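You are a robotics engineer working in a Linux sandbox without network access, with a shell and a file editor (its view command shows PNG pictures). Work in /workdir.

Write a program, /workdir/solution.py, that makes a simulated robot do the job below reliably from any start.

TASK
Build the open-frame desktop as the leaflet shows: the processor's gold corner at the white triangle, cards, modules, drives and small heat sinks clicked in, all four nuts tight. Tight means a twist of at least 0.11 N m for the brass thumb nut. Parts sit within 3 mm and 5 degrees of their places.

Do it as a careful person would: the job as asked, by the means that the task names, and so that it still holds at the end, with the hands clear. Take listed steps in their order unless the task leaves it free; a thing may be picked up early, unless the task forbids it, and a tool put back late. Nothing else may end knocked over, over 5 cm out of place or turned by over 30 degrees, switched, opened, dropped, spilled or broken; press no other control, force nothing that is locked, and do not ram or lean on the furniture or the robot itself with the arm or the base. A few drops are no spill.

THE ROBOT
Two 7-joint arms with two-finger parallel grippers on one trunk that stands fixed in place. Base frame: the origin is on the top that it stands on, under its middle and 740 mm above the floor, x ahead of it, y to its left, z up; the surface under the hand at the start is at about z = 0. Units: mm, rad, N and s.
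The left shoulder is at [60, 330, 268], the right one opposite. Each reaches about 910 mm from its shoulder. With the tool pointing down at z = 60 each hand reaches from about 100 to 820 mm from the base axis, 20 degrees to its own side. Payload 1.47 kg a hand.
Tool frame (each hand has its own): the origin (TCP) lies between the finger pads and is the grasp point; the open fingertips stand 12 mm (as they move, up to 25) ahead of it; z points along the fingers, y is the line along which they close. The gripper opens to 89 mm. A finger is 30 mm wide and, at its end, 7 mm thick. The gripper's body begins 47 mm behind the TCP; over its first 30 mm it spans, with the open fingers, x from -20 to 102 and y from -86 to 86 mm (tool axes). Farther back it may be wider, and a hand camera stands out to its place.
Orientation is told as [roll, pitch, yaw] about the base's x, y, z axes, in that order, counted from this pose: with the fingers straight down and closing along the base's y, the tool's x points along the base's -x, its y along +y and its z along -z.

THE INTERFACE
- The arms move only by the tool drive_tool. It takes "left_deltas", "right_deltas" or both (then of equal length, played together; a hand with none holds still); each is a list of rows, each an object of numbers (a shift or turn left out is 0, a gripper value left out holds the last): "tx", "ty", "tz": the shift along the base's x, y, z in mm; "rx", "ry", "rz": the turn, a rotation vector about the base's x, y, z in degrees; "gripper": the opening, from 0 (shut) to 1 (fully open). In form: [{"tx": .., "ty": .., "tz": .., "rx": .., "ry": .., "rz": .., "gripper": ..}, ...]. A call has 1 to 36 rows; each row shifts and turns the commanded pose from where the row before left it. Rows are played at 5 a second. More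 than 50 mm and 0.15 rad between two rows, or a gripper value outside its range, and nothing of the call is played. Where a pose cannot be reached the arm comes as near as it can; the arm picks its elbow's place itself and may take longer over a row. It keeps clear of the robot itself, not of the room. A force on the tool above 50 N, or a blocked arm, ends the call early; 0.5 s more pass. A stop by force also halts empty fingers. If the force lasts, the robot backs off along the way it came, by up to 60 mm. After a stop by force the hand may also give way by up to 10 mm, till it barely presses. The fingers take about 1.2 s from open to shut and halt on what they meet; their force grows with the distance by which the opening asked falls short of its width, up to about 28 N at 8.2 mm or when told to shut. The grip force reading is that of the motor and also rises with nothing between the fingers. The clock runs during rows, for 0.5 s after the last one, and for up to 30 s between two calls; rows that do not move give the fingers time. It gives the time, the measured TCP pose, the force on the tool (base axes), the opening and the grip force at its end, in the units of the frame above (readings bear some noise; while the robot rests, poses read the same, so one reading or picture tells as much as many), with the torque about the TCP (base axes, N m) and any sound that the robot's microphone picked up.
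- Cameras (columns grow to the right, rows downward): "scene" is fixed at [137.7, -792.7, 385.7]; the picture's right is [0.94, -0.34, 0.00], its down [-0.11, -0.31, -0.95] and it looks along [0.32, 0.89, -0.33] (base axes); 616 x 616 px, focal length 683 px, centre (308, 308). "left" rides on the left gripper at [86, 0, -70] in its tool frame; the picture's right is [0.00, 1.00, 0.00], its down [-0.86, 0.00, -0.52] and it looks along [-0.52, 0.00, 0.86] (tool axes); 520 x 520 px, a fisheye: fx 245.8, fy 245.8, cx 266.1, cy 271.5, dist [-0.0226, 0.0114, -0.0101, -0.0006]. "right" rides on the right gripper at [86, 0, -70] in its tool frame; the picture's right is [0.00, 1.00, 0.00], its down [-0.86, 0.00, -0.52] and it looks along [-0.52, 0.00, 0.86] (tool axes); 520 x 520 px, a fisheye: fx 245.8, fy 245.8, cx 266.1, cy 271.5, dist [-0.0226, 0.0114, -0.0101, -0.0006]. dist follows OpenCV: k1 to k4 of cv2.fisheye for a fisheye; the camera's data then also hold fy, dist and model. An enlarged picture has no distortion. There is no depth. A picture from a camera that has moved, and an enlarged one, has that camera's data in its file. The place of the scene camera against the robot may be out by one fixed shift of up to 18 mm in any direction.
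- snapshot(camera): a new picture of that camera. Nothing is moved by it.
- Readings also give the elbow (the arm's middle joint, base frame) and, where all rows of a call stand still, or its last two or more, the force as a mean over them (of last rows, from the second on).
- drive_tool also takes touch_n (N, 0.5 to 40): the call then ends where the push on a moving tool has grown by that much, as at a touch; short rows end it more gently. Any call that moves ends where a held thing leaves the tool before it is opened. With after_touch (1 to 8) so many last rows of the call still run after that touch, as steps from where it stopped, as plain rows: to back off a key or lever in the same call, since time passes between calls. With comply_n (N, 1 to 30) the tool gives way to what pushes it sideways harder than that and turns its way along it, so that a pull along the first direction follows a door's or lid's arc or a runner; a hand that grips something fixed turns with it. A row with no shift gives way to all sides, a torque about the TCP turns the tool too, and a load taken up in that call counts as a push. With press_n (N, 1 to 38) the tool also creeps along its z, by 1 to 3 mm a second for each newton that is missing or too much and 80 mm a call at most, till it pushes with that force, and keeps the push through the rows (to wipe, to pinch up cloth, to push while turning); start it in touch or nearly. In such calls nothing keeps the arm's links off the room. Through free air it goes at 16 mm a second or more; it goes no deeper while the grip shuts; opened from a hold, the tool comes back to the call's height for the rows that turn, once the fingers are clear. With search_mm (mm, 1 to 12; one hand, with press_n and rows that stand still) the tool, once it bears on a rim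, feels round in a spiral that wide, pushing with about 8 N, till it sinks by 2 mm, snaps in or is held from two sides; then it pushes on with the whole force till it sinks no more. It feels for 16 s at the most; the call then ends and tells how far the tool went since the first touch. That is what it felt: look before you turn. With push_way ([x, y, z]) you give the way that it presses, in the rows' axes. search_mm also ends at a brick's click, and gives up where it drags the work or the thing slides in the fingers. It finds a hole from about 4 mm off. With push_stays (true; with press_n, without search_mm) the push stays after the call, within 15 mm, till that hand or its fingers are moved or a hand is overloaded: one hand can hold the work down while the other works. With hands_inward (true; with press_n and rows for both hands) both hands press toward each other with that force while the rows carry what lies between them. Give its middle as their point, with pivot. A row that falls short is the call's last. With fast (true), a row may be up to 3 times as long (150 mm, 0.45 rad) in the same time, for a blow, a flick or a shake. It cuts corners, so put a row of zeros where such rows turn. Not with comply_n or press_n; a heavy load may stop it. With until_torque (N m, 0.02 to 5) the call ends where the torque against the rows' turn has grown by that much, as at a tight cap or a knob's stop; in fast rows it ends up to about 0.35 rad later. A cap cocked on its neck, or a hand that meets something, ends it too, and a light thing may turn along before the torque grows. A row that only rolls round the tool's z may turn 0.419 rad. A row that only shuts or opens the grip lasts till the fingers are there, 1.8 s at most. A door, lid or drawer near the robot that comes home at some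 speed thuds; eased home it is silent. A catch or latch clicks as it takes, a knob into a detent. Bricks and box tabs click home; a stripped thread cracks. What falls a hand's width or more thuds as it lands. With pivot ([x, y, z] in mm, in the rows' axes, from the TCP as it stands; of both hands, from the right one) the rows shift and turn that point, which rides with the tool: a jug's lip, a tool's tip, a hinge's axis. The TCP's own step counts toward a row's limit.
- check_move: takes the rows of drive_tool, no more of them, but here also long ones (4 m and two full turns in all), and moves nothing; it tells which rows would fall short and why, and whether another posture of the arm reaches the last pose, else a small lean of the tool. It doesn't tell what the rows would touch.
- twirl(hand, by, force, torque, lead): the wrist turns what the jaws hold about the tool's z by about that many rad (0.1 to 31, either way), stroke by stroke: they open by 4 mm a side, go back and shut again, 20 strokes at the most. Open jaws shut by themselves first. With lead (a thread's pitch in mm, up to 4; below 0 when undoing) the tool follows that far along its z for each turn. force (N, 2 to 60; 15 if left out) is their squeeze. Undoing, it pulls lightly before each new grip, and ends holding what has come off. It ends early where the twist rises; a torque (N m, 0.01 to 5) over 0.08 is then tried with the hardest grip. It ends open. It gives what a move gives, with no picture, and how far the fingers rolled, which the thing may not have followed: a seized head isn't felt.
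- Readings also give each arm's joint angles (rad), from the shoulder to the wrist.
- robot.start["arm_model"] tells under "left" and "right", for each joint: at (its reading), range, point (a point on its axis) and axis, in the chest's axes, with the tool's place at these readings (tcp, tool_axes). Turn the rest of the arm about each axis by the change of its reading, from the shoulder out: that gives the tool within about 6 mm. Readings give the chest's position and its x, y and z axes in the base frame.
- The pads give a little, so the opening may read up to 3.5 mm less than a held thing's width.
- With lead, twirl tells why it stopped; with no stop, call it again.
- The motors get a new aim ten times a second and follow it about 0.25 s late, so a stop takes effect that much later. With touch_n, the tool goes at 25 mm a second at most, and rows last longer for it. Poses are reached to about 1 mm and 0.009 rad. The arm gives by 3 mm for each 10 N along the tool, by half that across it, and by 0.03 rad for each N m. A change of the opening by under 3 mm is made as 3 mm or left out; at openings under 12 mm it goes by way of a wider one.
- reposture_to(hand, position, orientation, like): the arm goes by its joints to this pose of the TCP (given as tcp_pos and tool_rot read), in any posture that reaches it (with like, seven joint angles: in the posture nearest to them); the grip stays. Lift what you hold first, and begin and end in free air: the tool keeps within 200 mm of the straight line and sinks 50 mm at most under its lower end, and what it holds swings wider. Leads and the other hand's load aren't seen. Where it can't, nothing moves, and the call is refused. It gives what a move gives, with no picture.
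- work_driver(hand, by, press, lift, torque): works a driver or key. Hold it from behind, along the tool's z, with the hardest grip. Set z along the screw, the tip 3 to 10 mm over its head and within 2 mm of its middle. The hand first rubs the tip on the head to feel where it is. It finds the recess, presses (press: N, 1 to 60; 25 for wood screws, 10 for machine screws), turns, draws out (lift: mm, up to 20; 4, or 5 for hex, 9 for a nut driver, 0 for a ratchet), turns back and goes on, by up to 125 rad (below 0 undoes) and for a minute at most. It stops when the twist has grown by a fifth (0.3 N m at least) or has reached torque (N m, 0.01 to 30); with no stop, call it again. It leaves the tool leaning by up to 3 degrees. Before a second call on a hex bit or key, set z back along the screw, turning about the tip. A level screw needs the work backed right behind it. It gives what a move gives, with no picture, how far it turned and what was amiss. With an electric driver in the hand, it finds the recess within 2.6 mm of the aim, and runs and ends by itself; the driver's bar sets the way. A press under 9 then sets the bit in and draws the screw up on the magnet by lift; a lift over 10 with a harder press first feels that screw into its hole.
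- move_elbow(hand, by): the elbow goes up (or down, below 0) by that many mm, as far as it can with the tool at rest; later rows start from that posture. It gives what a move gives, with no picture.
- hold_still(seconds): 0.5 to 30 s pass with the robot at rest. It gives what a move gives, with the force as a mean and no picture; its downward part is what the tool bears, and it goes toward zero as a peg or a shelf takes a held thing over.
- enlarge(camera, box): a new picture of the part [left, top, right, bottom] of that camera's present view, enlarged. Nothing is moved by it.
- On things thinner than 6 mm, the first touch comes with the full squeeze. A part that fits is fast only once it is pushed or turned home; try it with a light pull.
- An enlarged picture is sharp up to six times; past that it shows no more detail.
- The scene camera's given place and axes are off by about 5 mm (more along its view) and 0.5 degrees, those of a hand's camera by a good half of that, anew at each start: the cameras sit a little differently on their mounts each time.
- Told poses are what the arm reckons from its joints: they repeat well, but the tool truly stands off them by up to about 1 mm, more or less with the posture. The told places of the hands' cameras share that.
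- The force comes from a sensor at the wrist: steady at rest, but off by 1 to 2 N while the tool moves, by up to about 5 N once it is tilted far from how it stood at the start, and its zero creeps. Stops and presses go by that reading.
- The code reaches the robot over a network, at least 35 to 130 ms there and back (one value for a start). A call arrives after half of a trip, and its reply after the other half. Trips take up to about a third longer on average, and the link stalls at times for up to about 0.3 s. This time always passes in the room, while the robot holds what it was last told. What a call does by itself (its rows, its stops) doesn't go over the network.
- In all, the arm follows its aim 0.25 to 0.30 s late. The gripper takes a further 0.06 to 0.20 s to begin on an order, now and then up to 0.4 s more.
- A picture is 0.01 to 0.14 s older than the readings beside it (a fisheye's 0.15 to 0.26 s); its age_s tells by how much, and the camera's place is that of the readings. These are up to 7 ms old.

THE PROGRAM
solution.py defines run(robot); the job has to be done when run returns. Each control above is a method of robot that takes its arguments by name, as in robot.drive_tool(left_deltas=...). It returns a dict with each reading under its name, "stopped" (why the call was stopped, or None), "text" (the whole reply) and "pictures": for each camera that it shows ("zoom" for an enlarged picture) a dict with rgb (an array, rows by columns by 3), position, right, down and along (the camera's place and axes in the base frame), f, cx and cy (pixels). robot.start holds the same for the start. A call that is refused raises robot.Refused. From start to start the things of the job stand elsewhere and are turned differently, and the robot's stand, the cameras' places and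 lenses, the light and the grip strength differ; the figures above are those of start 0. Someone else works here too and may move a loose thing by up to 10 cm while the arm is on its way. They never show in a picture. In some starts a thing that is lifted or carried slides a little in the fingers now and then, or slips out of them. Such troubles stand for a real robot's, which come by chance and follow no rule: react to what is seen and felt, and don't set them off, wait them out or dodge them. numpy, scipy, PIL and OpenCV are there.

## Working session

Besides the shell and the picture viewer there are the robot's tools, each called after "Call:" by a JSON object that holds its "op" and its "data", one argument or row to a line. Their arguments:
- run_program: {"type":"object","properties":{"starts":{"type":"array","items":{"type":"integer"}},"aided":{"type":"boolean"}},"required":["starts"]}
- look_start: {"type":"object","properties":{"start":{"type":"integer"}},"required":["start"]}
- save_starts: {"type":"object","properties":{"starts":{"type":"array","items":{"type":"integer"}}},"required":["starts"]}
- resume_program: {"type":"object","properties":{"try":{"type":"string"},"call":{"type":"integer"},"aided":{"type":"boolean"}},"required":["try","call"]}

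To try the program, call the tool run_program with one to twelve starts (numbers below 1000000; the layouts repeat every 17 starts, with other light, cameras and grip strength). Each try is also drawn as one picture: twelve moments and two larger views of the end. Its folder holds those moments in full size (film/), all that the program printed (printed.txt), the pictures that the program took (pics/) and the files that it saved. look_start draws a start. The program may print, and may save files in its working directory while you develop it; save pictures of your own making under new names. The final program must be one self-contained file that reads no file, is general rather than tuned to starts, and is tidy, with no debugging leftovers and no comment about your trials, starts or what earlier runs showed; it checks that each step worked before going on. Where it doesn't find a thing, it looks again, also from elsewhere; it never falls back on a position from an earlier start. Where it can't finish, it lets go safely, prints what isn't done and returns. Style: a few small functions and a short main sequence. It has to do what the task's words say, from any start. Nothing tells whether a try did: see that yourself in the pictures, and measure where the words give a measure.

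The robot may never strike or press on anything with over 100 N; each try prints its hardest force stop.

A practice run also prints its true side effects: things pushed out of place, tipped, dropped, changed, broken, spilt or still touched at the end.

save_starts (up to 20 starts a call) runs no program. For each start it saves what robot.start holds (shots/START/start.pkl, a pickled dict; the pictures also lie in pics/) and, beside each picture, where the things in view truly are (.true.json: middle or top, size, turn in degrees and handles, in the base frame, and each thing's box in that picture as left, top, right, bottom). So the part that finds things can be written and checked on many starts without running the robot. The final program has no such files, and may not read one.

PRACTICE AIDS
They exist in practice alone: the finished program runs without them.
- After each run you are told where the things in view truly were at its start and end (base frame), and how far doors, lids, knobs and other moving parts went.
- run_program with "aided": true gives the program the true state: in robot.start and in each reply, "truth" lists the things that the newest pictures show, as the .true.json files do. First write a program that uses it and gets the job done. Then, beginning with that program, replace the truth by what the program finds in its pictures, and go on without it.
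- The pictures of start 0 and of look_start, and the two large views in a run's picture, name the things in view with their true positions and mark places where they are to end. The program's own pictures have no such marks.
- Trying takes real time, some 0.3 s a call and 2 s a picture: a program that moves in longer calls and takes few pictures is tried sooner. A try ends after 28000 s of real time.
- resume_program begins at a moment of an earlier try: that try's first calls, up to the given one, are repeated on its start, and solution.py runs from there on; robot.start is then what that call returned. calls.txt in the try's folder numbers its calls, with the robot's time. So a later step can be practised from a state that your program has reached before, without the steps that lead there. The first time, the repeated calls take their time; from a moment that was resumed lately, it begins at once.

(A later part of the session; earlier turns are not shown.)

```bash
cd /workdir && cat src/e_robot.py src/g_parts.py
```

```text
POSTURES = [(0, 0), (0.6, 0), (-0.6, 0), (0, 1.5), (0, -1.5), (1.1, 0), (-1.1, 0)]  # elbow swivel, wrist twist
PARKED = np.array([0, -0.6, 0, 1.5, 0, 1.8, 0])
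NO_BOXES = Boxes.of([])


def strain(joints):
    """How awkward postures are."""
    return (np.abs(joints[..., 2]) + np.abs(joints[..., 4]) + np.abs(joints[..., 6]) / 2) / 4 + 0.15 / np.abs(joints[..., 5])


class Arm(Kinematics):
    """One arm: its readings, its hand camera and its moves."""

    def __init__(self, robot, side):
        super().__init__(robot.start, side)
        self.robot, self.side = robot, side
        self.other, self.held, self.held_gap, self.clicks = None, None, 0.0, 0
        self.read(robot.start)
        self.aim = self.place
        self.mount = np.eye(4)  # the camera's true pose in its told one
        self.tint = tint_of(robot.start["pictures"][side]["rgb"][:345])
        self.first_view = self.view_of(robot.start["pictures"][side])

    def read(self, reply):
        self.joints, self.gap = np.array(reply[self.side + "_joint angles"]), reply[self.side + "_finger_gap"]
        turn = Rotation.from_euler("xyz", reply[self.side + "_tool_rot"]).as_rotvec()
        self.place = pose(reply[self.side + "_tcp_pos"], turn) @ TOOL_DOWN
        self.force = np.array(reply[self.side + "_contact_force"])

    def call(self, control, **arguments):
        try:
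            reply = getattr(self.robot, control)(**arguments)
        except self.robot.Refused as refusal:
            raise Refusal(f"{control} was refused: {refusal}") from None
        self.read(reply)
        self.other.read(reply)
        self.clicks += "snap" in reply.get("heard", "")
        if reply["stopped"] or control == "twirl" or "press_n" in arguments:
            self.aim = self.place
        for arm in (self, self.other):
            if arm.held and arm.gap < arm.held_gap / 2:
                raise Slip(f"the {arm.lose().name} slipped out of the fingers")
        return reply

    def lose(self):
        """Takes note that the held part now lies somewhere below the hand."""
        part, self.held = self.held, None
        part.leave(raised(part.place, -part.outline()[:, 2].min()))
        return part

    def hand(self):
        """The hand and what it holds, in the tool's axes."""
        return hand_boxes(self.gap) + (self.held.body.at(self.held.local) if self.held else NO_BOXES)

    def boxes(self, joints):
        return self.link_boxes(joints) + hand_boxes(self.gap).at(self.tool(joints))

    def room_for(self, joints, hand, scene, at_work=False):
        """The clearance of the arm and of a hand on it from the arm itself and from the scene, which a hand at work may touch."""
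        links, hand = self.link_boxes(joints), hand.at(self.tool(joints))
        return np.minimum.reduce([links[2:].clearance(scene) - 8, hand.clearance(NO_BOXES if at_work else scene),
                                  (hand + links[10:]).clearance(links[:5]), hand.clearance(links[5:10]) - 8,
                                  self.outreach(joints) - 55])

    def postures(self, stops, hand, scene, margin):
        """For each of many ways, a posture at its first stop from which the tool gets to the others; and whether there is one."""
        joints, found = np.zeros((len(stops[0]), 7)), np.zeros(len(stops[0]), bool)
        for swivel, twist in POSTURES:
            left = np.flatnonzero(~found)
            for k, tools in enumerate(stops):
                if len(left) and k == 0:
                    bent, reached = self.solve(tools[left], self.guess(tools[left], swivel, twist), swivel)
                    joints[left] = bent
                elif len(left):
                    bent, reached = self.solve(tools[left], joints[left], rounds=8)
                if len(left):
                    left = left[reached][self.room_for(bent[reached], hand, scene, k > 0) >= (0 if k else margin)]
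            found[left] = True
        return joints, found

    def route(self, goal, scene, berth=45):
        """Postures by way of which the arm gets to the goal untouched. Away from both ends the hand keeps a berth if it can."""
        hand, ends = self.hand(), np.array([self.joints, goal])
        margin, at_ends = min(20, self.room_for(ends, hand, scene).min() - 1.5), hand.at(self.tool(ends))
        end_gaps = at_ends.clearance(scene, berth)

        def free(a, b):
            steps = np.linspace(a, b, 2 + int(np.abs(b - a).max() / 0.04))
            hands = hand.at(self.tool(steps))
            away = np.linalg.norm((hands.poses[:, None] - at_ends.poses)[..., :3, 3], axis=-1).max(-1)
            wanted = np.minimum(berth, (end_gaps + away / 5).min(1)) - 4
            return (hands.clearance(scene, berth) >= wanted).all() and self.room_for(steps, hand, scene).min() >= margin

        def detours(end, spread):
            tool = self.tool(end)
            shifts = np.array([0 * Z, 50 * Z, 110 * Z, 190 * Z, -spread * tool[:3, 2]] * 3)
            shifts[5:] += RNG.normal(0, spread, (10, 3))
            vias, reached = self.solve(pose(shifts) @ tool, end, rounds=10)
            return [end] + [via for via in vias[1:][reached[1:]] if free(end, via)]

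        if free(*ends):
            return [goal]
        for spread in (40, 80) if berth else (40, 80, 120, 160):
            pairs = itertools.product(detours(ends[0], spread), detours(ends[1], spread))
            for a, b in sorted(pairs, key=lambda vias: np.abs(np.diff([ends[0], *vias, goal], axis=0)).sum())[1:50]:
                if free(a, b):
                    return [via for via in (a, b) if np.abs(via - ends).max(1).min() > 1e-6] + [goal]
        if berth:
            return self.route(goal, scene, 0)
        raise Trouble(f"there is no free way for the {self.side} arm")

    def travel(self, goal, scene):
        """Goes to a posture. Long swings stray from the planned way, so with a part in the hand it takes short ones."""
        for via in self.route(goal, scene) if np.abs(goal - self.joints).max() > 0.04 else ():
            stages = 1 + int(np.abs(via - self.joints).max() / (0.9 if self.held else np.inf))
            for joints in np.linspace(self.joints, via, stages + 1)[1:]:
                self.swing(joints)

    def swing(self, goal, splits=3):
        """Goes straight by the joints: in stages, where the tool would stray far or the robot refuses the whole way."""
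        tools = self.tool(np.linspace(self.joints, goal, 13))
        path, chord = tools[:, :3, 3], np.linspace(*tools[[0, -1], :3, 3], 13)
        reply = None
        if not splits or np.linalg.norm(path - chord, axis=1).max() < 120 and path[:, 2].min() > chord[:, 2].min() - 35:
            turn = Rotation.from_matrix((tools[-1] @ inv(TOOL_DOWN))[:3, :3]).as_euler("xyz")
            with contextlib.suppress(Refusal) if splits else contextlib.nullcontext():
                reply = self.call("reposture_to", hand=self.side, position=path[-1].tolist(), orientation=turn.tolist(), like=goal.tolist())
        if reply is None:
            self.swing((self.joints + goal) / 2, splits - 1)
            self.swing(goal, splits - 1)
        elif reply["stopped"]:
            raise Trouble(reply["stopped"])
        else:
            self.aim = tools[-1]

    def drive(self, rows, **options):
        return self.call("drive_tool", **{self.side + "_deltas": rows}, **options)

    def slide(self, goal, speed=150, **options):
        """Takes the tool along a straight line. Tells whether it got there."""
        step = step_between(self.aim, goal)
        count = int(np.clip(np.ceil(max(np.linalg.norm(step[:3]) * 5 / speed, np.linalg.norm(step[3:]) / 0.12)), 1, 36))
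        row = dict(zip(("tx", "ty", "tz", "rx", "ry", "rz"), (np.r_[step[:3], step[3:] / DEG] / count).tolist()))
        self.aim = goal
        return not self.drive([row] * count, **options)["stopped"]

    def bear(self):
        """The force on the tool at rest."""
        self.call("hold_still", seconds=0.5)
        return self.force

    def lower(self, depth, speed=12):
        """Lowers the hand till it touches something. Tells whether it did."""
        return not self.slide(raised(self.aim, -depth), speed, touch_n=4)

    def press(self, force):
        """Pushes straight down in small steps, till something clicks, gives way or bears the force; then eases off."""
        clicks, start, idle = self.clicks, self.place, self.force
        for _ in range(18):
            push, drift = self.force - idle, step_between(start, self.place)[:3]
            if self.clicks > clicks or push[2] > force - 1.5 or drift[2] < -3:
                break
            step = np.r_[np.clip(0.1 * push[:2] - 0.7 * drift[:2], -1, 1), -min(2 + push[2] / 4, 4, 0.4 * (force - push[2]))]
            self.slide(pose(step) @ self.aim)
        self.slide(self.place, speed=30)

    def feel_round(self, radius):
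        self.drive([{"tz": 0}] * 5, press_n=10, push_way=[0, 0, -1], search_mm=radius)

    def rock(self, point, turn):
        """Pushes down while the tool turns about a point: to one side, to the other and back."""
        rows = [dict(zip(("rx", "ry", "rz"), (way * turn / DEG / 4).tolist())) for way in np.repeat((0, 1, -1, -1, 1), 4)]
        self.drive(rows, press_n=12, push_way=[0, 0, -1], pivot=(point - self.place[:3, 3]).tolist())

    def open_to(self, gap):
        self.drive([{"gripper": float(np.clip(gap / OPEN, 0, 1))}])

    def view_of(self, picture, points=None):
        return View(picture, self.mount, self.tint, [(hand_shape(round(self.gap)), self.place)], (self, self.joints, points))

    def look_at(self, points, widest=170):
        """An enlarged picture that holds the points."""
        self.call("hold_still", seconds=0.5)
        pixels = pixels_of(self.first_view.lens, placed(inv(self.place @ CAMERA_IN_TOOL @ self.mount), points)).clip(60, 460)
        middle, half = (pixels.max(0) + pixels.min(0)) / 2, np.clip(np.ptp(pixels, axis=0).max() / 2, 42, widest)
        box = np.r_[middle - half, middle + half].clip(20, 500)
        return self.view_of(self.robot.enlarge(camera=self.side, box=box.tolist())["pictures"]["zoom"], points)

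    def viewpoint(self, target, distance, scene, unlike=(), heading=None):
        """A posture from which the camera sees the target from above, if possible from a new side."""
        count = 160
        lean, bearing = 40 * DEG * RNG.random(count), 2 * np.pi * RNG.random(count)
        sights = pose(turn=lean[:, None] * np.c_[np.cos(bearing), np.sin(bearing), np.zeros(count)])
        yaw = 2 * np.pi * RNG.random(count) if heading is None else heading + RNG.normal(0, 0.2, count)
        cameras = pose(target) @ sights @ backed(downward(np.zeros(3), yaw), distance) @ pose(turn=np.pi / 2 * Z)
        tools = cameras @ pose(turn=-16 * DEG * X) @ inv(CAMERA_IN_TOOL)
        joints, found = self.postures([tools], self.hand(), scene, 20)
        ray = Boxes.of([(0, 0, 0, 0, 60, distance - 130, 12)]).at(cameras)
        found &= np.minimum(ray.clearance(scene), ray.clearance(self.link_boxes(joints)) - 15) > 0
        cost = 2 * lean + 0.3 * np.abs(joints - self.joints).max(1) + np.abs(joints[:, 2]) / 2
        for view in unlike:
            cost += 4 * np.maximum(0, 0.55 - np.arccos(unit(target - view.camera[:3, 3]) @ cameras[:, :3, 2].T * 0.9999))
        if not found.any():
            raise Trouble(f"the {self.side} camera has no view of {np.round(target)}")
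        return joints[np.argmin(np.where(found, cost, np.inf))]
class Thing:
    """Something on the table. It may rest on, or be held by, a base that it moves with."""

    def __init__(self, name, solids, body=None):
        self.name, self.shape, self.body = name, Shape(solids), bounds(solids) if body is None else body
        self.base = self.local = self.first_place = None
        self.strayed, self.left_at = False, None  # it may have tumbled, from where a hand left it
        self.tried = []  # where it has been looked or reached for in vain

    def put(self, place, base=None):
        self.base, self.local = base, place if base is None else inv(base.place) @ place

    def leave(self, place, base=None):
        self.put(place, base)
        self.strayed, self.left_at = True, place

    @property
    def place(self):
        return self.local if self.base is None else self.base.place @ self.local

    @property
    def sight(self):
        return self.shape, self.place

    @property
    def middle(self):
        return placed(self.place, self.shape.middle)

    def outline(self, margin=0.0):
        """The corners of a box round the thing."""
        return placed(self.place, np.array(list(itertools.product(*zip(self.shape.low - margin, self.shape.high + margin)))))


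UPRIGHT = np.eye(4)
ON_EITHER_FACE = [pose(turn=side * np.pi / 2 * Y) for side in (1, -1)]
ON_A_FACE = ON_EITHER_FACE[:1]
ON_ITS_SIDE = [pose(turn=np.pi / 2 * X)]
TUMBLED = [UPRIGHT] + ON_EITHER_FACE + [pose(turn=quarters * np.pi / 2 * X) for quarters in (1, 2, 3)]
SLACK = 4.0  # how far each open finger stands off what it is to grip


@dataclass
class Grips:
    """Ways to hold a part: the tool's poses in the part's axes, the widths between the fingers, and how poor each is."""
    tools: np.ndarray
    widths: np.ndarray
    costs: np.ndarray

    def __getitem__(self, which):
        return Grips(self.tools[which], self.widths[which], self.costs[which])

    def clearance(self, place, scene, slack=SLACK, spare=0.0):
        gaps = np.zeros(len(self.widths))
        for width in np.unique(self.widths):
            same = self.widths == width
            gaps[same] = hand_boxes(width + 2 * spare, slack).at(place @ self.tools[same]).clearance(scene, 5)
        return gaps


def grips_on(pinch, middle):
    """The tool's pose, the width and the cost of many grips on two opposite faces."""
    axis, low, high = pinch[0], np.array(pinch[1::2]), np.array(pinch[2::2])
    (closing, u, v), size, centre = np.roll(np.eye(3), -axis, 0), high - low, (low + high) / 2
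    shares, overhang = np.linspace(-0.5, 0.5, 21), max(0, abs(centre - middle)[axis] - 40)
    face = (shares[:, None, None] * u + shares[:, None] * v).reshape(-1, 3) * size
    for angle, offset in itertools.product(np.arange(0, 360, 15) * DEG, np.arange(-7, 8) * (8 if size @ (u + v) > 45 else 4)):
        z = np.cos(angle) * u + np.sin(angle) * v
        x = np.cross(closing, z)
        under = face[np.abs(face @ x - offset) < 15]
        for depth in () if len(under) <= 40 else (3, 6, 8, 11, 15, 22, 30) if np.ptp(under @ z) > 5 else (1.5, 3, 6):
            tip = (under @ z).min() + depth
            touched = under[under @ z < tip]
            spread = np.sqrt(touched.var(0).sum()) + 0.1
            lever = np.linalg.norm(np.cross(centre + touched.mean(0) - middle, closing))
            cost = (8 + lever) / (6 * spread) + 2 / depth + abs(touched.mean(0) @ x - offset) / 15
            if cost < 3.6:
                for side in (1, -1):
                    origin = centre + offset * x + (tip - fingertip(size[axis])) * z
                    yield pose_of_axes(origin, side * x, side * closing, z), size[axis], cost + overhang / 8


class Part(Thing):
    """A thing to be built in.

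    seat is its place on the frame, where it fits in so many turns about the upright and goes in by depth.
    pinches are boxes whose opposite faces the fingers may grip: the axis across them, then x0, x1, y0, y1, z0, z1.
    It may be lying in those rests, or be at home: on that rack, at that place.
    """
    spins = np.eye(4)[None]  # the turns of a round part about its axis
    down, leeway = 2.5, 3.0  # how high over its seat the hand may leave it, and how far from there it may then seem to lie

    def __init__(self, name, solids, seat, turns, depth, pinches, lying=(), home=None, clicks=True):
        super().__init__(name, solids)
        self.seat, self.equals = pose(seat), (self.spins[:, None] @ turns_about(Z, turns)).reshape(-1, 4, 4)
        self.depth, self.pinches, self.lying, self.home, self.clicks = depth, pinches, list(lying), home, clicks
        self.stretch = 0.003 + 0.5 / self.shape.radius
        self.done, self.mishaps, self.misses = False, collections.Counter(), 0

    def put(self, place, base=None):
        super().put(place, base)
        if base is None and self.home and self.is_near(self.holder, 4, 0.1):
            super().put(raised(place, self.home[1][2] - place[2, 3]), self.home[0])

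    def is_near(self, place, shift, turn):
        """Tells whether the part is within a shift and a turn of a place."""
        step = step_between(place @ pose(self.shape.middle), self.place @ pose(self.shape.middle))
        return np.linalg.norm(step[:3]) < shift and np.linalg.norm(step[3:]) < turn

    def shun(self, arm, grip):
        """Makes a grip that did not work, those like it and the arm that tried it less welcome."""
        self.grips.costs += np.abs(self.grips.tools - grip.tools[0])[:, :3, :3].max((1, 2)) < 0.3
        self.mishaps[arm] += 1

    def hidden_by(self, arm):
        """Tells whether too little of the part shows between the fingers to measure it there."""
        return False

    @property
    def seats(self):
        return self.seat @ self.equals

    @property
    def entered(self):
        """The height above its seat under which the part is surely past the rim."""
        return max(1.5, self.depth / 3)

    @property
    def topples(self):
        """Whether its foot is too thin to stand on."""
        return np.ptp(self.shape.corners[self.shape.corners[:, 2] < 1, 0]) < 2

    @property
    def holder(self):
        return self.home[0].place @ pose(self.home[1])

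    @cached_property
    def rests(self):
        """The different ways up in which the part may come to lie."""
        rests = []
        for rest in TUMBLED:
            if all((turned(self.equals, rest[2, :3]) @ known[2, :3]).max() < 0.99 for known in rests):
                rests.append(rest)
        return rests

    @cached_property
    def lookalikes(self):
        """The turns about the middle of its bulk after which the part fills about the same room, but is not the same."""
        bulk = max(massive(self.shape.solids), key=lambda rings: np.ptp(rings, axis=(0, 1)).prod())
        size, middle, turns = self.shape.high - self.shape.low, bulk.mean((0, 1)), [np.eye(4)]
        for turn in pose(turn=Rotation.create_group("O").as_rotvec()):
            same = any(np.allclose(turn[:3, :3], (known @ equal)[:3, :3], atol=0.01) for known in turns for equal in self.equals)
            if np.allclose(np.abs(turned(turn, size)), size, atol=1) and not same:
                turns.append(turn)
        return [pose(middle) @ turn @ pose(-middle) for turn in turns[1:]]

    @cached_property
    def grips(self):
        found = []
        for pinch in self.pinches:
            grips = Grips(*map(np.array, zip(*grips_on(pinch, self.shape.skin[0].mean(0)))))
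            grips = grips[grips.clearance(np.eye(4), self.body, spare=0.6) > 0.2]
            is_round = self.spins[-1, pinch[0], pinch[0]] < 0.99
            found += [(spin @ grips.tools, grips.widths, grips.costs) for spin in self.spins[:6 if is_round else 1]]
        return Grips(*map(np.concatenate, zip(*found)))

    def marked(self, place, view):
        """The place, turned so that the part's mark lies on the one in the view."""
        return place


class Processor(Part):
    """The fingertips land on the socket's rim before it is down, so it drops the last bit."""
    entered, down, leeway = 4.5, 4.5, 2.2

    def marked(self, place, view):
        places = place @ turns_about(Z, 4)
        spots = view.pixels(placed(places, ring((-9.6, -9.6, 4.8), 1.8)))
        gold = likeness(view.colours(spots), GOLD).mean(1) * (placed(inv(place), view.camera[:3, 3])[2] > 20)
        return places[np.argmax(gold + [0.1, 0, 0, 0])]


class Nut(Part):
    entered, spins, width, pitch, stroke = 7.5, turns_about(Z, 12), 17.6, 0.7, 150 * DEG
    turned = 0.0  # how far it has gone onto its stud
    snug = False  # it is to be drawn tight, and not only run down to just above the fan


class Coin(Part):
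    """It clicks in only with its own top up, which no picture tells. In its holder it has rolled against the slot's end."""
    spins = pose(10 * Z) @ turns_about(X, 12) @ pose(-10 * Z)

    def put(self, place, base=None):
        shift = placed(inv(self.holder) @ place, self.shape.middle) - self.shape.middle
        super().put(self.holder @ pose(shift) if base is None and np.linalg.norm(shift) < 4 else place, base)

    def hidden_by(self, arm):
        return arm.gap < 10

    @property
    def seats(self):
        return super().seats[:None if self.strayed else 2]

    @property
    def holder(self):
        return super().holder @ pose(10 * Z, 6 * DEG * X) @ pose(-10 * Z)


class Rack(Thing):
    """A rack, which is known by the coloured parts that stand in it."""

    def __init__(self, name, solids, stock):
        super().__init__(name, solids)
        stock = [solid for solids, holder in stock for solid in moved(solids, pose(holder))]
        self.stock, self.stocked = Shape(stock), Shape(solids + stock)


def slot(name, height=BOARD + 4):
    return (*SLOTS[name][1:3], height)


def across(axes, x, y, z0, z1):
    return [("xyz".index(axis), -x, x, -y, y, z0, z1) for axis in axes]


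BRACKET_PINCHES = [(2, -2.7, 15.2, 76, 83, 10, 72), (1, -2.7, 15.2, 82, 83, 62, 72)]


def leaflet_steps(parts_rack, card_rack):
    """The parts, step by step as the leaflet has them."""
    return [
        [Processor("processor", PROCESSOR, (*SOCKET, BOARD + 5), 1, 4,
                   across("xy", 15.4, 15.4, 1.2, 4.7) + across("xy", 18.6, 18.6, 0, 1.2) + across("z", 15.4, 15.4, 0, 4.7),
                   home=(parts_rack, (0, 0, 18)), clicks=False)],
        [Part("chipset heat sink", CHIPSET_SINK, slot("chipset", BOARD + 2), 4, 3, across("xyz", 17, 17, 0, 14)),
         Part("regulator heat sink", REGULATOR_SINK, slot("regulator", BOARD + 2), 2, 3, across("xyz", 28, 8, 0, 22), ON_ITS_SIDE)],
        [Part("processor cooler", COOLER, (*SOCKET, BOARD + 10), 2, 50, across("xyz", 30, 30, 0, 26), clicks=False)],
        [Part("cooler fan", FAN, (*SOCKET, BOARD + 36), 4, 24, across("xyz", 30, 30, 0, 15), clicks=False)],
        [Nut("thumb nut", NUT, (*(SOCKET + stud), BOARD + 51), 1, 9,
             across("x", 8.8, 1, 5, 11) + across("x", 4.5, 1, -0.4, 2.6) + across("z", 7, 7, 0, 11), clicks=False) for stud in STUDS],
        [Part("memory stick", MEMORY, slot(name), 2, 3, [(0, -3.3, 3.3, -66, 66, 8, 36), (2, -0.7, 0.7, -66, 66, 0, 36)],
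              ON_A_FACE, (card_rack, holder)) for name, holder in MEMORY_HOLDERS.items()],
        [Part("power module", POWER, slot("power"), 2, 6,
              [(0, -6.5, 6.5, -22, 22, 16, 39.5), (1, -0.8, 0.8, -26, 26, 12, 42), (1, -5, 5, -25.5, 25.5, 0, 12),
               (2, -5, 5, -26, 26, 0, 42)], ON_A_FACE, (parts_rack, (55, 70, 8))),
         Part("flash module", FLASH, slot("flash"), 2, 3.5, across("xy", 3.1, 11.4, 8, 44) + across("z", 3.1, 10, 0, 44), ON_A_FACE, (parts_rack, (10, 75, 8))),
         Coin("coin cell", COIN, slot("coin"), 2, 6, across("x", 1.6, 7, 3, 17) + across("y", 2.4, 10, 9, 11),
              ON_A_FACE, (parts_rack, (-35, 74, 8)))],
        [Part("network card", NETWORK, slot("network"), 1, 6,
              [(0, -0.8, 0.8, -30, 60, 10, 62), (0, -0.8, 9.8, 0, 24, 24, 48), (1, 0.8, 9.8, 0, 24, 24, 48),
               (2, 0.8, 9.8, 0, 24, 24, 48), (2, -0.8, 0.8, 20, 80, 10, 62), (2, -0.8, 0.8, -15, 15, 0, 62),
               (1, -0.8, 0.8, -17, 17, 0, 10), (2, 0.8, 14, 60.5, 82, 18, 56), (1, 0.8, 14, 60.5, 83, 18, 56),
               *BRACKET_PINCHES], ON_EITHER_FACE, (card_rack, (-101.3, -11.2, 8))),
         Part("graphics card", GRAPHICS, slot("graphics"), 1, 6,
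              [(0, -0.8, 14.6, -62, 70, 12, 60), (2, -0.8, 0.8, -40, 40, 0, 62), (2, 0.8, 14.6, -62, 70, 12.3, 60),
               (2, -0.8, 0.8, 44, 80, 10, 62), *BRACKET_PINCHES], ON_EITHER_FACE, (card_rack, (-54.3, -10, 8)))],
        [Part(colour + " disk drive", drive(colour), (*BAYS[colour], 18), 2, 20.5,
              [(1, -35, 35, -5.8, 5.8, 60, 106), (0, -34.8, 34.8, -5, 5, 20, 106)], ON_ITS_SIDE, (parts_rack, holder))
         for colour, holder in DRIVE_HOLDERS.items()]]
```

```bash
cd /workdir && cat lg.py | head -80; ls runs | tail -50 | tr '\n' ' '
```

```text
"""lg.py RUN [part indices] [-v] [-b]: compact view of dev.txt (-b: only parts with trouble)"""
import sys,re,glob
verbose='-v' in sys.argv; idx=[int(a) for a in sys.argv[2:] if a[0]!='-']
for f in sorted(glob.glob(f'/workdir/runs/{sys.argv[1]}{"" if "start" in sys.argv[1] else "*"}/dev.txt')):
  print('##',f.split('/')[-2])
  for t in open(f).read().split('=====')[1:]:
    L=t.splitlines(); out=[]; k=int(L[0].split()[0])
    if idx and k not in idx: continue
    if '-b' in sys.argv and 'SAY' not in t.replace('SAY The desk','') and 'RESULT True' in t and 'heard\': \'t' not in t: continue
    if verbose:
        print('\n'.join(l[:200].replace(', ',',').replace("the force on the tool changed by as much as was asked;",'touch') for l in L if (not ' repos ' in l or 'stopped' in l or 'heard' in l) and ' hold_ ' not in l)); continue
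    for l in L[1:]:
        w=l.split()
        if l.startswith('STATE'): out.append('@'+w[3]) if w[1][0]!='s' else None
        elif l.startswith('  fit'): out.append('%s%s:%.1f'%({'take':'T','check_hold':'h','check_frame':'f'}.get(w[1],'s'),w[3][2:],sum(x*x for x in eval(re.search(r'd (\[.*?\])',l).group(1)))**.5))
        elif l.startswith('search') and 'TROUBLE' not in l: out.append('S'+re.search(r'r(\d+) q(\S+)',l).group(1)+'q'+re.search(r' q\d(\S+)',l).group(1)+(lambda m:'e%.0f'%sum(x*x for x in eval(m.group(1)))**.5 if m else '')(re.search(r'err (\[.*?\])',l)))
        elif l.startswith('choose') and 'TROUBLE' not in l: m=re.search(r'(left|right) (\[.*\])',l); g=eval(m.group(2)); out.append(m.group(1)[0].upper()+str([x[0] for x in g]).replace(' ','')) if g[0][3] else None
        elif l.startswith('HEIGHT'): z='z%s'%eval(re.search(r'\[.*?\]',l).group(0))[2]; out.append(z) if z!=out[-1] else None
        elif l.startswith(('press_home','screw_down','roll_home')) and 'TROUBLE' not in l: out.append(w[1][0]+w[2][0])
        elif l.startswith(('SAY','RESULT F')): out.append('{'+re.sub(r'the | of the fingers|'+L[0].split(None,1)[1],'',l.split(': ')[-1]).strip()[:40]+'}')
        elif 'heard' in l and 'TEXT' not in l: out.append('<'+re.search(r"'heard': '(.*?)'",l).group(1)+'>')
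        elif l.startswith('walls_felt'): out.append('W'+w[2])
        elif l.startswith('INJECT'): out.append('**'+w[1]+'**')
        elif l.startswith('GAVE'): out.append('GAVEUP')
        elif 'pivot' in l: out.append('%')
        elif 'search_mm' in l: out.append('~')
        elif 'passed its limit' in l or 'left the' in l or 'REFUSED' in l or 'blocked' in l: out.append('!R' if 'REFUSED' in l else '!'+l.strip()[:12]+l[-50:])
    print(L[0].strip()[:9],*out)
026_start67 026_start68 026_start69 026_start70 026_start71 026_start72 026_start75 026_start76 027_start2 028_start2 029_start77 029_start78 029_start79 029_start80 029_start81 029_start82 029_start83 029_start84 029_start85 029_start86 029_start90 029_start91 030_start77 030_start79 030_start82 030_start85 031_start100 031_start101 031_start102 031_start103 031_start92 031_start93 031_start94 031_start95 031_start96 031_start97 031_start98 031_start99 032_start100 032_start101 032_start102 032_start103 032_start92 032_start93 032_start94 032_start95 032_start96 032_start97 032_start98 032_start99 
```

```bash
cd /workdir && python3 lg.py 032 9 10 12 14 15 | sed -E 's/ [hfT]\.[0-9]+:[0-9.]+//g' | cut -c1-420
```

```text
## 032_start100
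9 memory  @92 S22q.57 L[6.6] **lay** {laid} S22q.37 R[36.0,6.6] z5.9 z0.0 <snap> z-1.9
12 flash  @219 S22q.43 L[6.2] z6.1 z3.9 ~ z-0.3 <snap> z-1.4
15 graphi @259 S22q.20 S22q.18 S600q.71 S22q.65 L[47.7,15.4] **carry** {slipped out} S22q.73 L[47.7,15.4] z9.0 z-0.1 W2 z-0.6 <snap> PT
14 networ @433 S22q.40 L[10.6] z9.0 z0.5 W1 z10.0 z-4.7 W1 {has missed its slot} z9.1 z-1.2 W1 z10.0 z5.5 ~ z-3.9 W1 {has missed its slot} z8.6 z-0.9 <snap> z-3.8 !R {processor, chipset heat sink, regulator }
## 032_start101
9 memory  @93 S22q.44 L[6.6] **lay** {laid} S22q.50 R[36.0,6.6] {fingers missed} S22q.24 S600q.33 S22q.38 R[36.0,6.6] z5.7 z0.7 W1 z7.0 z-5.9 W1 {has missed its slot} z6.0 z-0.8 W0 {has missed its slot} z35.8 {has moved in fingers} S22q.44 R[36.0,6.6] z5.4 z2.2 ~ z0.5 GAVEUP {RESULT False}
12 flash  @484 S22q.36 L[6.2] {sticks} S22q.42 R[22.8] z6.7 z0.1 <snap> z-1.5
14 networ @547 S22q.63 L[1.0,1.6] z9.3 z-0.1 <snap> z-2.7
15 graphi @618 S22q.63 L[47.7,15.4] z9.8 z3.3 ~ z0.4 W1 z10.0 z-5.9 W1 {has missed its slot} z8.8 z-6.6 W0 {has missed its slot} z8.8 z-8.5 W1 {has missed its slot} S22q.57 L[62.0,15.4] z9.8 z-4.1 <snap> z-5.1 {processor, chipset heat sink, regulator }
## 032_start102
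9 memory  @92 S22q.56 L[6.6] **carry** {slipped out} S22q.39 L[6.6] z6.0 z-0.7 <snap> z-2.1
12 flash  @252 S22q.35 L[6.2] **lay** {laid} S22q.73 L[22.8,6.2] z6.7 z-1.0 <snap> z-2.1
14 networ @344 S22q.46 L[22.5,10.6] z8.9 z-0.3 <snap> z-2.4
15 graphi @415 S22q.73 L[15.4] z9.2 z-0.8 <snap> z-2.8 {processor, chipset heat sink, regulator }
## 032_start103
9 memory  @92 S22q.49 L[6.6] **carry** <thud> {slipped out} S22q.26 L[36.0,6.6] {fingers missed} S22q.24 R[36.0,6.6] {fingers missed} S22q.21 S600q.27 S22q.36 L[36.0,6.6] z6.4 z0.2 <snap> z-1.4
12 flash  @335 S22q.42 L[6.2] z5.8 z0.5 <snap> z-0.6
14 networ @375 S22q.60 L[22.5,24.0] **lay** {laid} S22q.43 R[22.5,10.6] z9.2 z0.1 <snap> z-2.8
15 graphi @469 S22q.71 L[47.7,15.4,15.4] z9.0 z-0.4 <snap> z-2.3 {processor, chipset heat sink, regulator }
## 032_start92
9 memory  @93 S22q.68 L[6.6] z6.1 z-1.0 <snap> z-2.6
12 flash  @280 S22q.52 R[6.2] z6.7 z0.2 <snap> z-1.3
14 networ @324 S22q.60 L[22.5,10.6] z9.3 z2.8 ~ z-0.8 <snap> z-3.1
15 graphi @391 S22q.64 L[47.7,15.4] **lay** {laid} S22q.74 L[47.7,15.4] z8.9 z-0.6 W0 {has missed its slot} z8.5 z-0.6 W2 z-3.5 <snap> PT
## 032_start93
9 memory  @183 S22q.56 L[6.6] z5.9 z-0.7 <snap> z-2.1
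12 flash  @269 S22q.51 L[6.2] z6.5 z4.8 <snap> z0.3
14 networ @310 S22q.42 L[24.0] z9.2 z1.0 <snap> z-2.7
15 graphi @354 S22q.69 L[15.4] **lay** {laid} S22q.35 R[62.0,15.4] z9.0 z-1.3 <snap> z-2.3 {processor, regulator heat sink, processo}
## 032_start94
9 memory  @93 S22q.53 L[6.6] z6.8 z-0.2 <snap> z-1.5
12 flash  @225 S22q.54 R[6.2] z6.7 z0.5 <snap> z-0.7
15 graphi @585 S22q.68 L[15.4] z9.0 z4.1 ~ z0.3 <snap> z-2.5
14 networ @628 S22q.68 L[62.0,1.6] z8.9 z4.6 ~ z2.7 {does not go in} z9.4 z5.9 ~ z3.2 z3.1 {does not go in} z9.5 z5.3 ~ z3.2 z3.1 W2 z-1.5 !758 t1127 dr1.18, -0.02, 1.11, -0.29] E [168.0, -105.0, 429.0] <thud> PF PF {is not home} S22q.44 L[22.5,10.6] z9.3 z-0.7 <snap> z-2.7 {processor, chipset heat sink, regulator }
## 032_start95
9 memory  @98 S22q.57 L[6.6] z6.8 z-1.2 <snap> z-2.5
12 flash  @203 S22q.50 R[6.2] z6.5 z4.0 <snap> z-0.2
14 networ @272 S22q.36 L[10.6] z9.0 z-0.1 <snap> z-1.6
15 graphi @317 S22q.68 L[15.4] **lay** {laid} S22q.59 R[62.0,15.4] z8.7 z-0.7 <snap> z-2.5 {processor, chipset heat sink, regulator }
## 032_start96
9 memory  @93 S22q.54 L[6.6] z6.2 z-1.6 <snap> z-5.2
12 flash  @178 S22q.45 R[6.2] z6.1 z1.8 ~ z-1.0 <snap> z-2.1
15 graphi @247 S22q.67 L[15.4] z9.2 z-0.6 <snap> z-2.6
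14 networ @290 S22q.58 L[38.0,10.6] **lay** {laid} S22q.65 L[22.5,1.6] !R z9.4 z0.2 <snap> z-2.2 {processor, chipset heat sink, regulator }
## 032_start97
9 memory  @90 S22q.49 R[6.6] z6.1 z-0.7 <snap> z-2.6
12 flash  @202 S22q.49 L[6.2] z6.4 z2.5 <snap> z-0.5
14 networ @239 S22q.52 L[24.0,1.6] !257 t436 drild thing left the tool; the commanded pose is no'} {slipped out} S22q.61 L[24.0,1.6] **lay** {laid} S22q.55 L[22.5,10.6] z9.0 z0.1 <snap> z-2.8
15 graphi @353 S22q.59 L[15.4,15.4] z9.0 z-1.1 <snap> z-2.3 {processor, chipset heat sink, regulator }
## 032_start98
9 memory  @88 S22q.47 L[6.6] z6.2 z1.3 <snap> z-0.3
12 flash  @214 S22q.44 R[6.2] z6.4 z3.9 <snap> z-0.3
14 networ @251 S22q.53 L[22.5,10.6] z9.5 z-0.1 <snap> z-1.4
15 graphi @317 S22q.65 L[15.4] z9.0 z-0.3 <snap> z-1.9
## 032_start99
9 memory  @100 S22q.41 R[6.6] z6.6 z0.2 <snap> z-1.2
12 flash  @250 S22q.36 R[6.2] z6.4 z4.2 <snap> z-0.2
15 graphi @290 S22q.55 L[15.4] z8.9 z0.8 <snap> z-0.8
14 networ @333 S22q.53 L[24.0,1.6] z9.1 z1.6 <snap> z-0.1
```

```bash
cd /workdir && python3 lg.py 029 9 10 12 14 15 | sed -E 's/ [hfT]\.[0-9]+:[0-9.]+//g' | cut -c1-300; python3 lg.py 030 9 10 12 14 15 | sed -E 's/ [hfT]\.[0-9]+:[0-9.]+//g' | cut -c1-300
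```

```text
## 029_start77
9 memory  @982 S22q.55 L[6.6] z6.1 z-1.1 <snap> z-2.2
10 memory @1020 S22q.40 L[6.6] z6.0 z-0.8 <snap> z-2.1
12 flash  @1114 S22q.42 R[6.2] z5.9 z-0.9 <snap> z-2.2
15 graphi @1182 S22q.72 L[15.4] z8.7 z-0.1 z-0.2 <snap> PT
14 networ @1234 S22q.68 L[62.0,1.6] z9.4 z-1.6 z-2.3 <snap> PT
## 029_start78
9 memory  @900 S22q.50 L[6.6] z6.0 z3.4 ~ z-0.1 <snap> PT
10 memory @952 S22q.52 L[6.6] z6.3 z0.6 <snap> z-0.7
12 flash  @1027 S22q.41 R[6.2] z6.6 z-0.7 <snap> z-1.8
14 networ @1090 S22q.39 L[1.6] z8.3 z6.9 ~ z0.8 z0.9 z0.6 <snap> PT
15 graphi @1150 S22q.69 L[15.4] z8.8 z-1.2 z-1.3 <snap> PT
## 029_start79
9 memory  @763 S22q.44 L[6.6] z6.2 z-0.9 <snap> z-2.1
10 memory @801 S22q.58 L[6.6] z6.1 z-0.1 <snap> z-1.4
12 flash  @875 S22q.43 R[6.2] z6.4 z0.8 <snap> z-0.4
15 graphi @943 S22q.70 L[15.4] z9.3 z3.7 ~ z-0.2 z-0.3 <snap> PT
14 networ @997 S22q.57 L[38.0,10.6] !R {keeps changing hands} z8.5 z0.9 z0.3 PF PF {is not home} S600q.64 S22q.14 S600q.63 S22q.12 S600q.58 S22q.13 {was not found} S600q.61 S22q.13 S600q.53 S22q.09 S600q.76 S22q.13 {was not found} S600q.61 S22q.09 S600q.52 S22q.14 GAVEUP {RESULT False}
## 029_start80
9 memory  @736 S22q.53 R[6.6] z6.1 z1.0 z0.8 <snap> PT
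10 memory @794 S22q.49 L[6.6] z6.8 z-0.8 <snap> z-1.9
12 flash  @1208 S22q.45 L[6.2] z6.6 z1.2 <snap> z-0.7
14 networ @1276 S22q.53 L[24.0,1.6] z8.5 z0.0 z-0.9 <snap> PT
15 graphi @1344 S22q.66 L[15.4,15.4] z9.2 z-0.6 z-0.8 <snap> PT
## 029_start81
9 memory  @822 S22q.73 L[6.6] z5.8 z2.7 ~ z0.3 <snap> z-0.8
10 memory @861 S22q.52 L[6.6] z5.7 z4.2 ~ z-0.3 z-0.2 <snap> z-1.4
12 flash  @955 S22q.29 R[6.2] z6.3 z5.0 <snap> z0.7
14 networ @1016 S22q.57 L[22.5,10.6] !1038 t2370 rtool; the commanded pose is now the measured one'} {slipped out} S600q.56 S22q.56 L[52.0,1.6] z9.0 z9.1 ~ z3.9 z4.2 % z3.8 z4.1 % z3.7 z3.9 ~ z4.1 z4.0 % z3.8 z4.0 {does not go in} z8.9 z7.8 ~ z7.9 z8.0 % z7.5 z8.0 % z7.6 z8.0 ~ z7.8 z7.9 % z7.6 z7.9
15 graphi @1297 S22q.65 L[15.4] z8.2 z5.2 ~ z0.2 z0.3 <snap> PT
## 029_start82
9 memory  @1012 S22q.69 R[6.6] z6.5 z3.1 ~ z0.2 z0.1 <snap> z-1.2
10 memory @1054 S22q.53 L[6.6] z6.2 z-0.4 z-0.3 <snap> PT
12 flash  @1165 S22q.47 R[6.2] z6.4 z1.5 <snap> z-2.0
15 graphi @1231 S22q.55 L[15.4] z8.3 z3.9 ~ z-0.5 <snap> PT
14 networ @1286 S22q.57 L[24.0,1.6] z8.8 z4.3 ~ z-5.2 z-5.1 PF PF {is not home} S600q.48 S22q.11 S600q.51 S22q.17 S600q.54 S22q.17 {was not found} S600q.62 S22q.56 L[1.0] z8.9 z-2.5 z-5.3 <snap> PT
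## 029_start83
9 memory  @909 S22q.59 L[6.6] z5.5 z-0.6 z-0.7 <snap> PT
10 memory @961 S22q.57 L[6.6] z6.1 z-0.5 z-0.2 <snap> PT
12 flash  @1051 S22q.37 L[6.2] z6.6 z4.7 <snap> z0.1
14 networ @1118 S22q.48 L[10.6] z8.4 z0.1 z0.2 <snap> PT
15 graphi @1170 S22q.63 L[47.7,15.4] z9.4 z-1.4 <snap> PT
## 029_start84
9 memory  @716 S22q.59 L[6.6] z5.8 z-0.3 <snap> z-1.5
10 memory @753 S22q.61 L[6.6] z5.4 z-0.5 <snap> PT
12 flash  @844 S22q.38 L[6.2] z6.8 z2.3 <snap> z-0.6
14 networ @907 S22q.67 L[1.0,1.6] z8.3 z0.1 z0.0 <snap> PT
15 graphi @982 S22q.67 L[47.7,15.4] z9.1 z-0.7 z-1.3 <snap> PT
## 029_start85
9 memory  @2518 S22q.54 L[6.6] z5.8 z0.1 <snap> z-2.4
10 memory @2557 S22q.43 L[6.6] z7.2 z0.0 <snap> z-1.2
12 flash  @2721 S22q.06 S22q.15 S600q.56 S22q.62 L[22.8] z5.9 z-3.4 z-5.0 PF PF {is not home} S600q.62 S22q.63 L[22.8] !R z6.7 z-4.5 z-8.6 PF PF {is not home} S600q.30 S22q.42 R[22.8] z6.8 z-4.0 z-4.3 !3063 t5619 d 1.81, -0.02, 0.8, -0.42] E [134.0, -164.0, 504.0] PF PF {is not home} S600q.61 S22q.4
14 networ @3523 S22q.51 L[22.5,10.6] z9.1 z4.2 ~ z-0.1 z-0.2 <snap> PT
15 graphi @3603 S22q.71 L[15.4] z8.9 z-0.4 z-0.5 <snap> PT
## 029_start86
9 memory  @740 S22q.62 L[6.6] z6.3 z-0.6 <snap> z-2.2
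10 memory @777 S22q.67 L[6.6] z6.2 z-0.5 <snap> z-1.8
12 flash  @852 S22q.48 L[6.2] z6.1 z3.7 <snap> z-0.3
14 networ @915 S22q.56 L[22.5,24.0] !R z9.3 z1.3 z0.8 <snap> PT
15 graphi @997 S22q.66 L[47.7,15.4] <thud> !TEXT heard: e tool; the commanded pose is now the measured one {slipped out} !1016 t2249 rtool; the commanded pose is now the measured one'} S600q.85 S22q.67 L[47.7,15.4] z9.6 z-0.9 z-1.1 <snap> PT
## 029_start90
9 memory  @734 S22q.62 L[6.6] z6.5 z3.0 ~ z0.2 z0.1 <snap> PT
10 memory @785 S22q.62 L[6.6] z6.3 z-0.9 <snap> z-1.9
12 flash  @1024 S22q.46 R[6.2] z6.6 z0.1 <snap> z-1.3
14 networ @1094 S22q.42 L[24.0] z8.7 z5.3 ~ z0.3 z-0.2 <snap> PT
15 graphi @1150 S22q.74 L[15.4] z8.7 z4.0 ~ z-0.3 z-0.2 <snap> PT
## 029_start91
9 memory  @717 S22q.61 L[6.6] z6.3 z0.1 <snap> z-1.1
10 memory @755 S22q.61 L[6.6] z6.3 z0.8 <snap> z-0.7
12 flash  @837 S22q.42 L[6.2] z7.0 z3.6 <snap> z-0.6
14 networ @903 S22q.50 L[22.5,10.6] !R z8.1 z6.4 ~ z1.2 <snap> PT
15 graphi @1000 S22q.56 L[62.0,15.4] !R z9.8 z5.2 ~ z0.8 z0.9 <snap> PT
## 030_start77
9 memory  @89 S22q.34 L[6.6] z5.8 z-5.5 W1 z7.0 z-0.9 <snap> z-2.1
14 networ @144 S22q.56 {no grip gets  into its place} S22q.62 {no grip gets  into its place} S22q.59 {no grip gets  into its place} S22q.60 {no grip gets  into its place} S22q.55 {no grip gets  into its place} S22q.63 {no grip gets  into its place} S22q.55 {no grip gets  into its place} S22q.57 {no 
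15 graphi @205 S22q.64 L[15.4] z39.3 {has moved in fingers} z8.9 z-2.0 W1 z10.0 z2.5 ~ z-1.9 W2 z-1.5 <snap> PT
12 flash  @289 S22q.49 R[6.2] z6.6 z-3.8 W1 z7.5 z1.6 <snap> z-1.9
## 030_start79
9 memory  @91 S22q.47 L[6.6] z6.3 z-0.1 <snap> z-2.7
14 networ @131 S22q.57 L[24.0,1.6] z8.8 z-1.4 W1 z10.0 z-1.4 W2 z-1.6 <snap> PT
15 graphi @245 S22q.67 L[15.4] z9.6 z-2.7 W1 z10.0 z-2.8 W2 z-1.8 <snap> PT
12 flash  @322 S22q.45 R[6.2] z6.1 z2.3 ~ z-0.7 <snap> z-1.4
## 030_start82
9 memory  @92 S22q.43 R[6.6] z7.1 z-2.9 W1 z7.0 z-0.6 <snap> z-1.9
14 networ @151 S22q.53 L[24.0,1.6] z9.2 z0.1 W2 z0.6 <snap> PT
15 graphi @239 S22q.26 L[15.4] z9.1 z-4.2 W1 z10.0 z4.0 ~ z2.8 z2.6 % z2.4 z2.9 % z2.0 z2.3 ~ z-0.4 W1 z10.0 z-5.3 W0 {has missed its slot} z9.4 z-8.7 W1 z10.0 z5.2 ~ z4.1 z4.7 % z4.7 z4.8 % z4.8 ~ z-4.7 {does not go in} S22q.36 L[62.0,15.4] z9.2 z3.3 ~ z-0.5 z-0.2 z-0.5 <snap> PT
12 flash  @453 S22q.43 R[6.2] z6.8 z1.3 W2 z1.4 <snap> PT
## 030_start85
9 memory  @96 S22q.47 L[6.6] z6.5 z-0.4 W2 z0.1 <snap> PT
14 networ @156 S22q.52 L[22.5,10.6] !R z9.4 z-0.1 W2 z1.3 <snap> PT
15 graphi @251 S22q.76 L[15.4] z9.3 z-2.0 W1 z10.0 z-1.8 W2 z-1.2 <snap> PT
12 flash  @330 S22q.43 L[6.2] z7.4 z-3.0 W1 z7.5 z-1.2 <snap> z-2.5
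```

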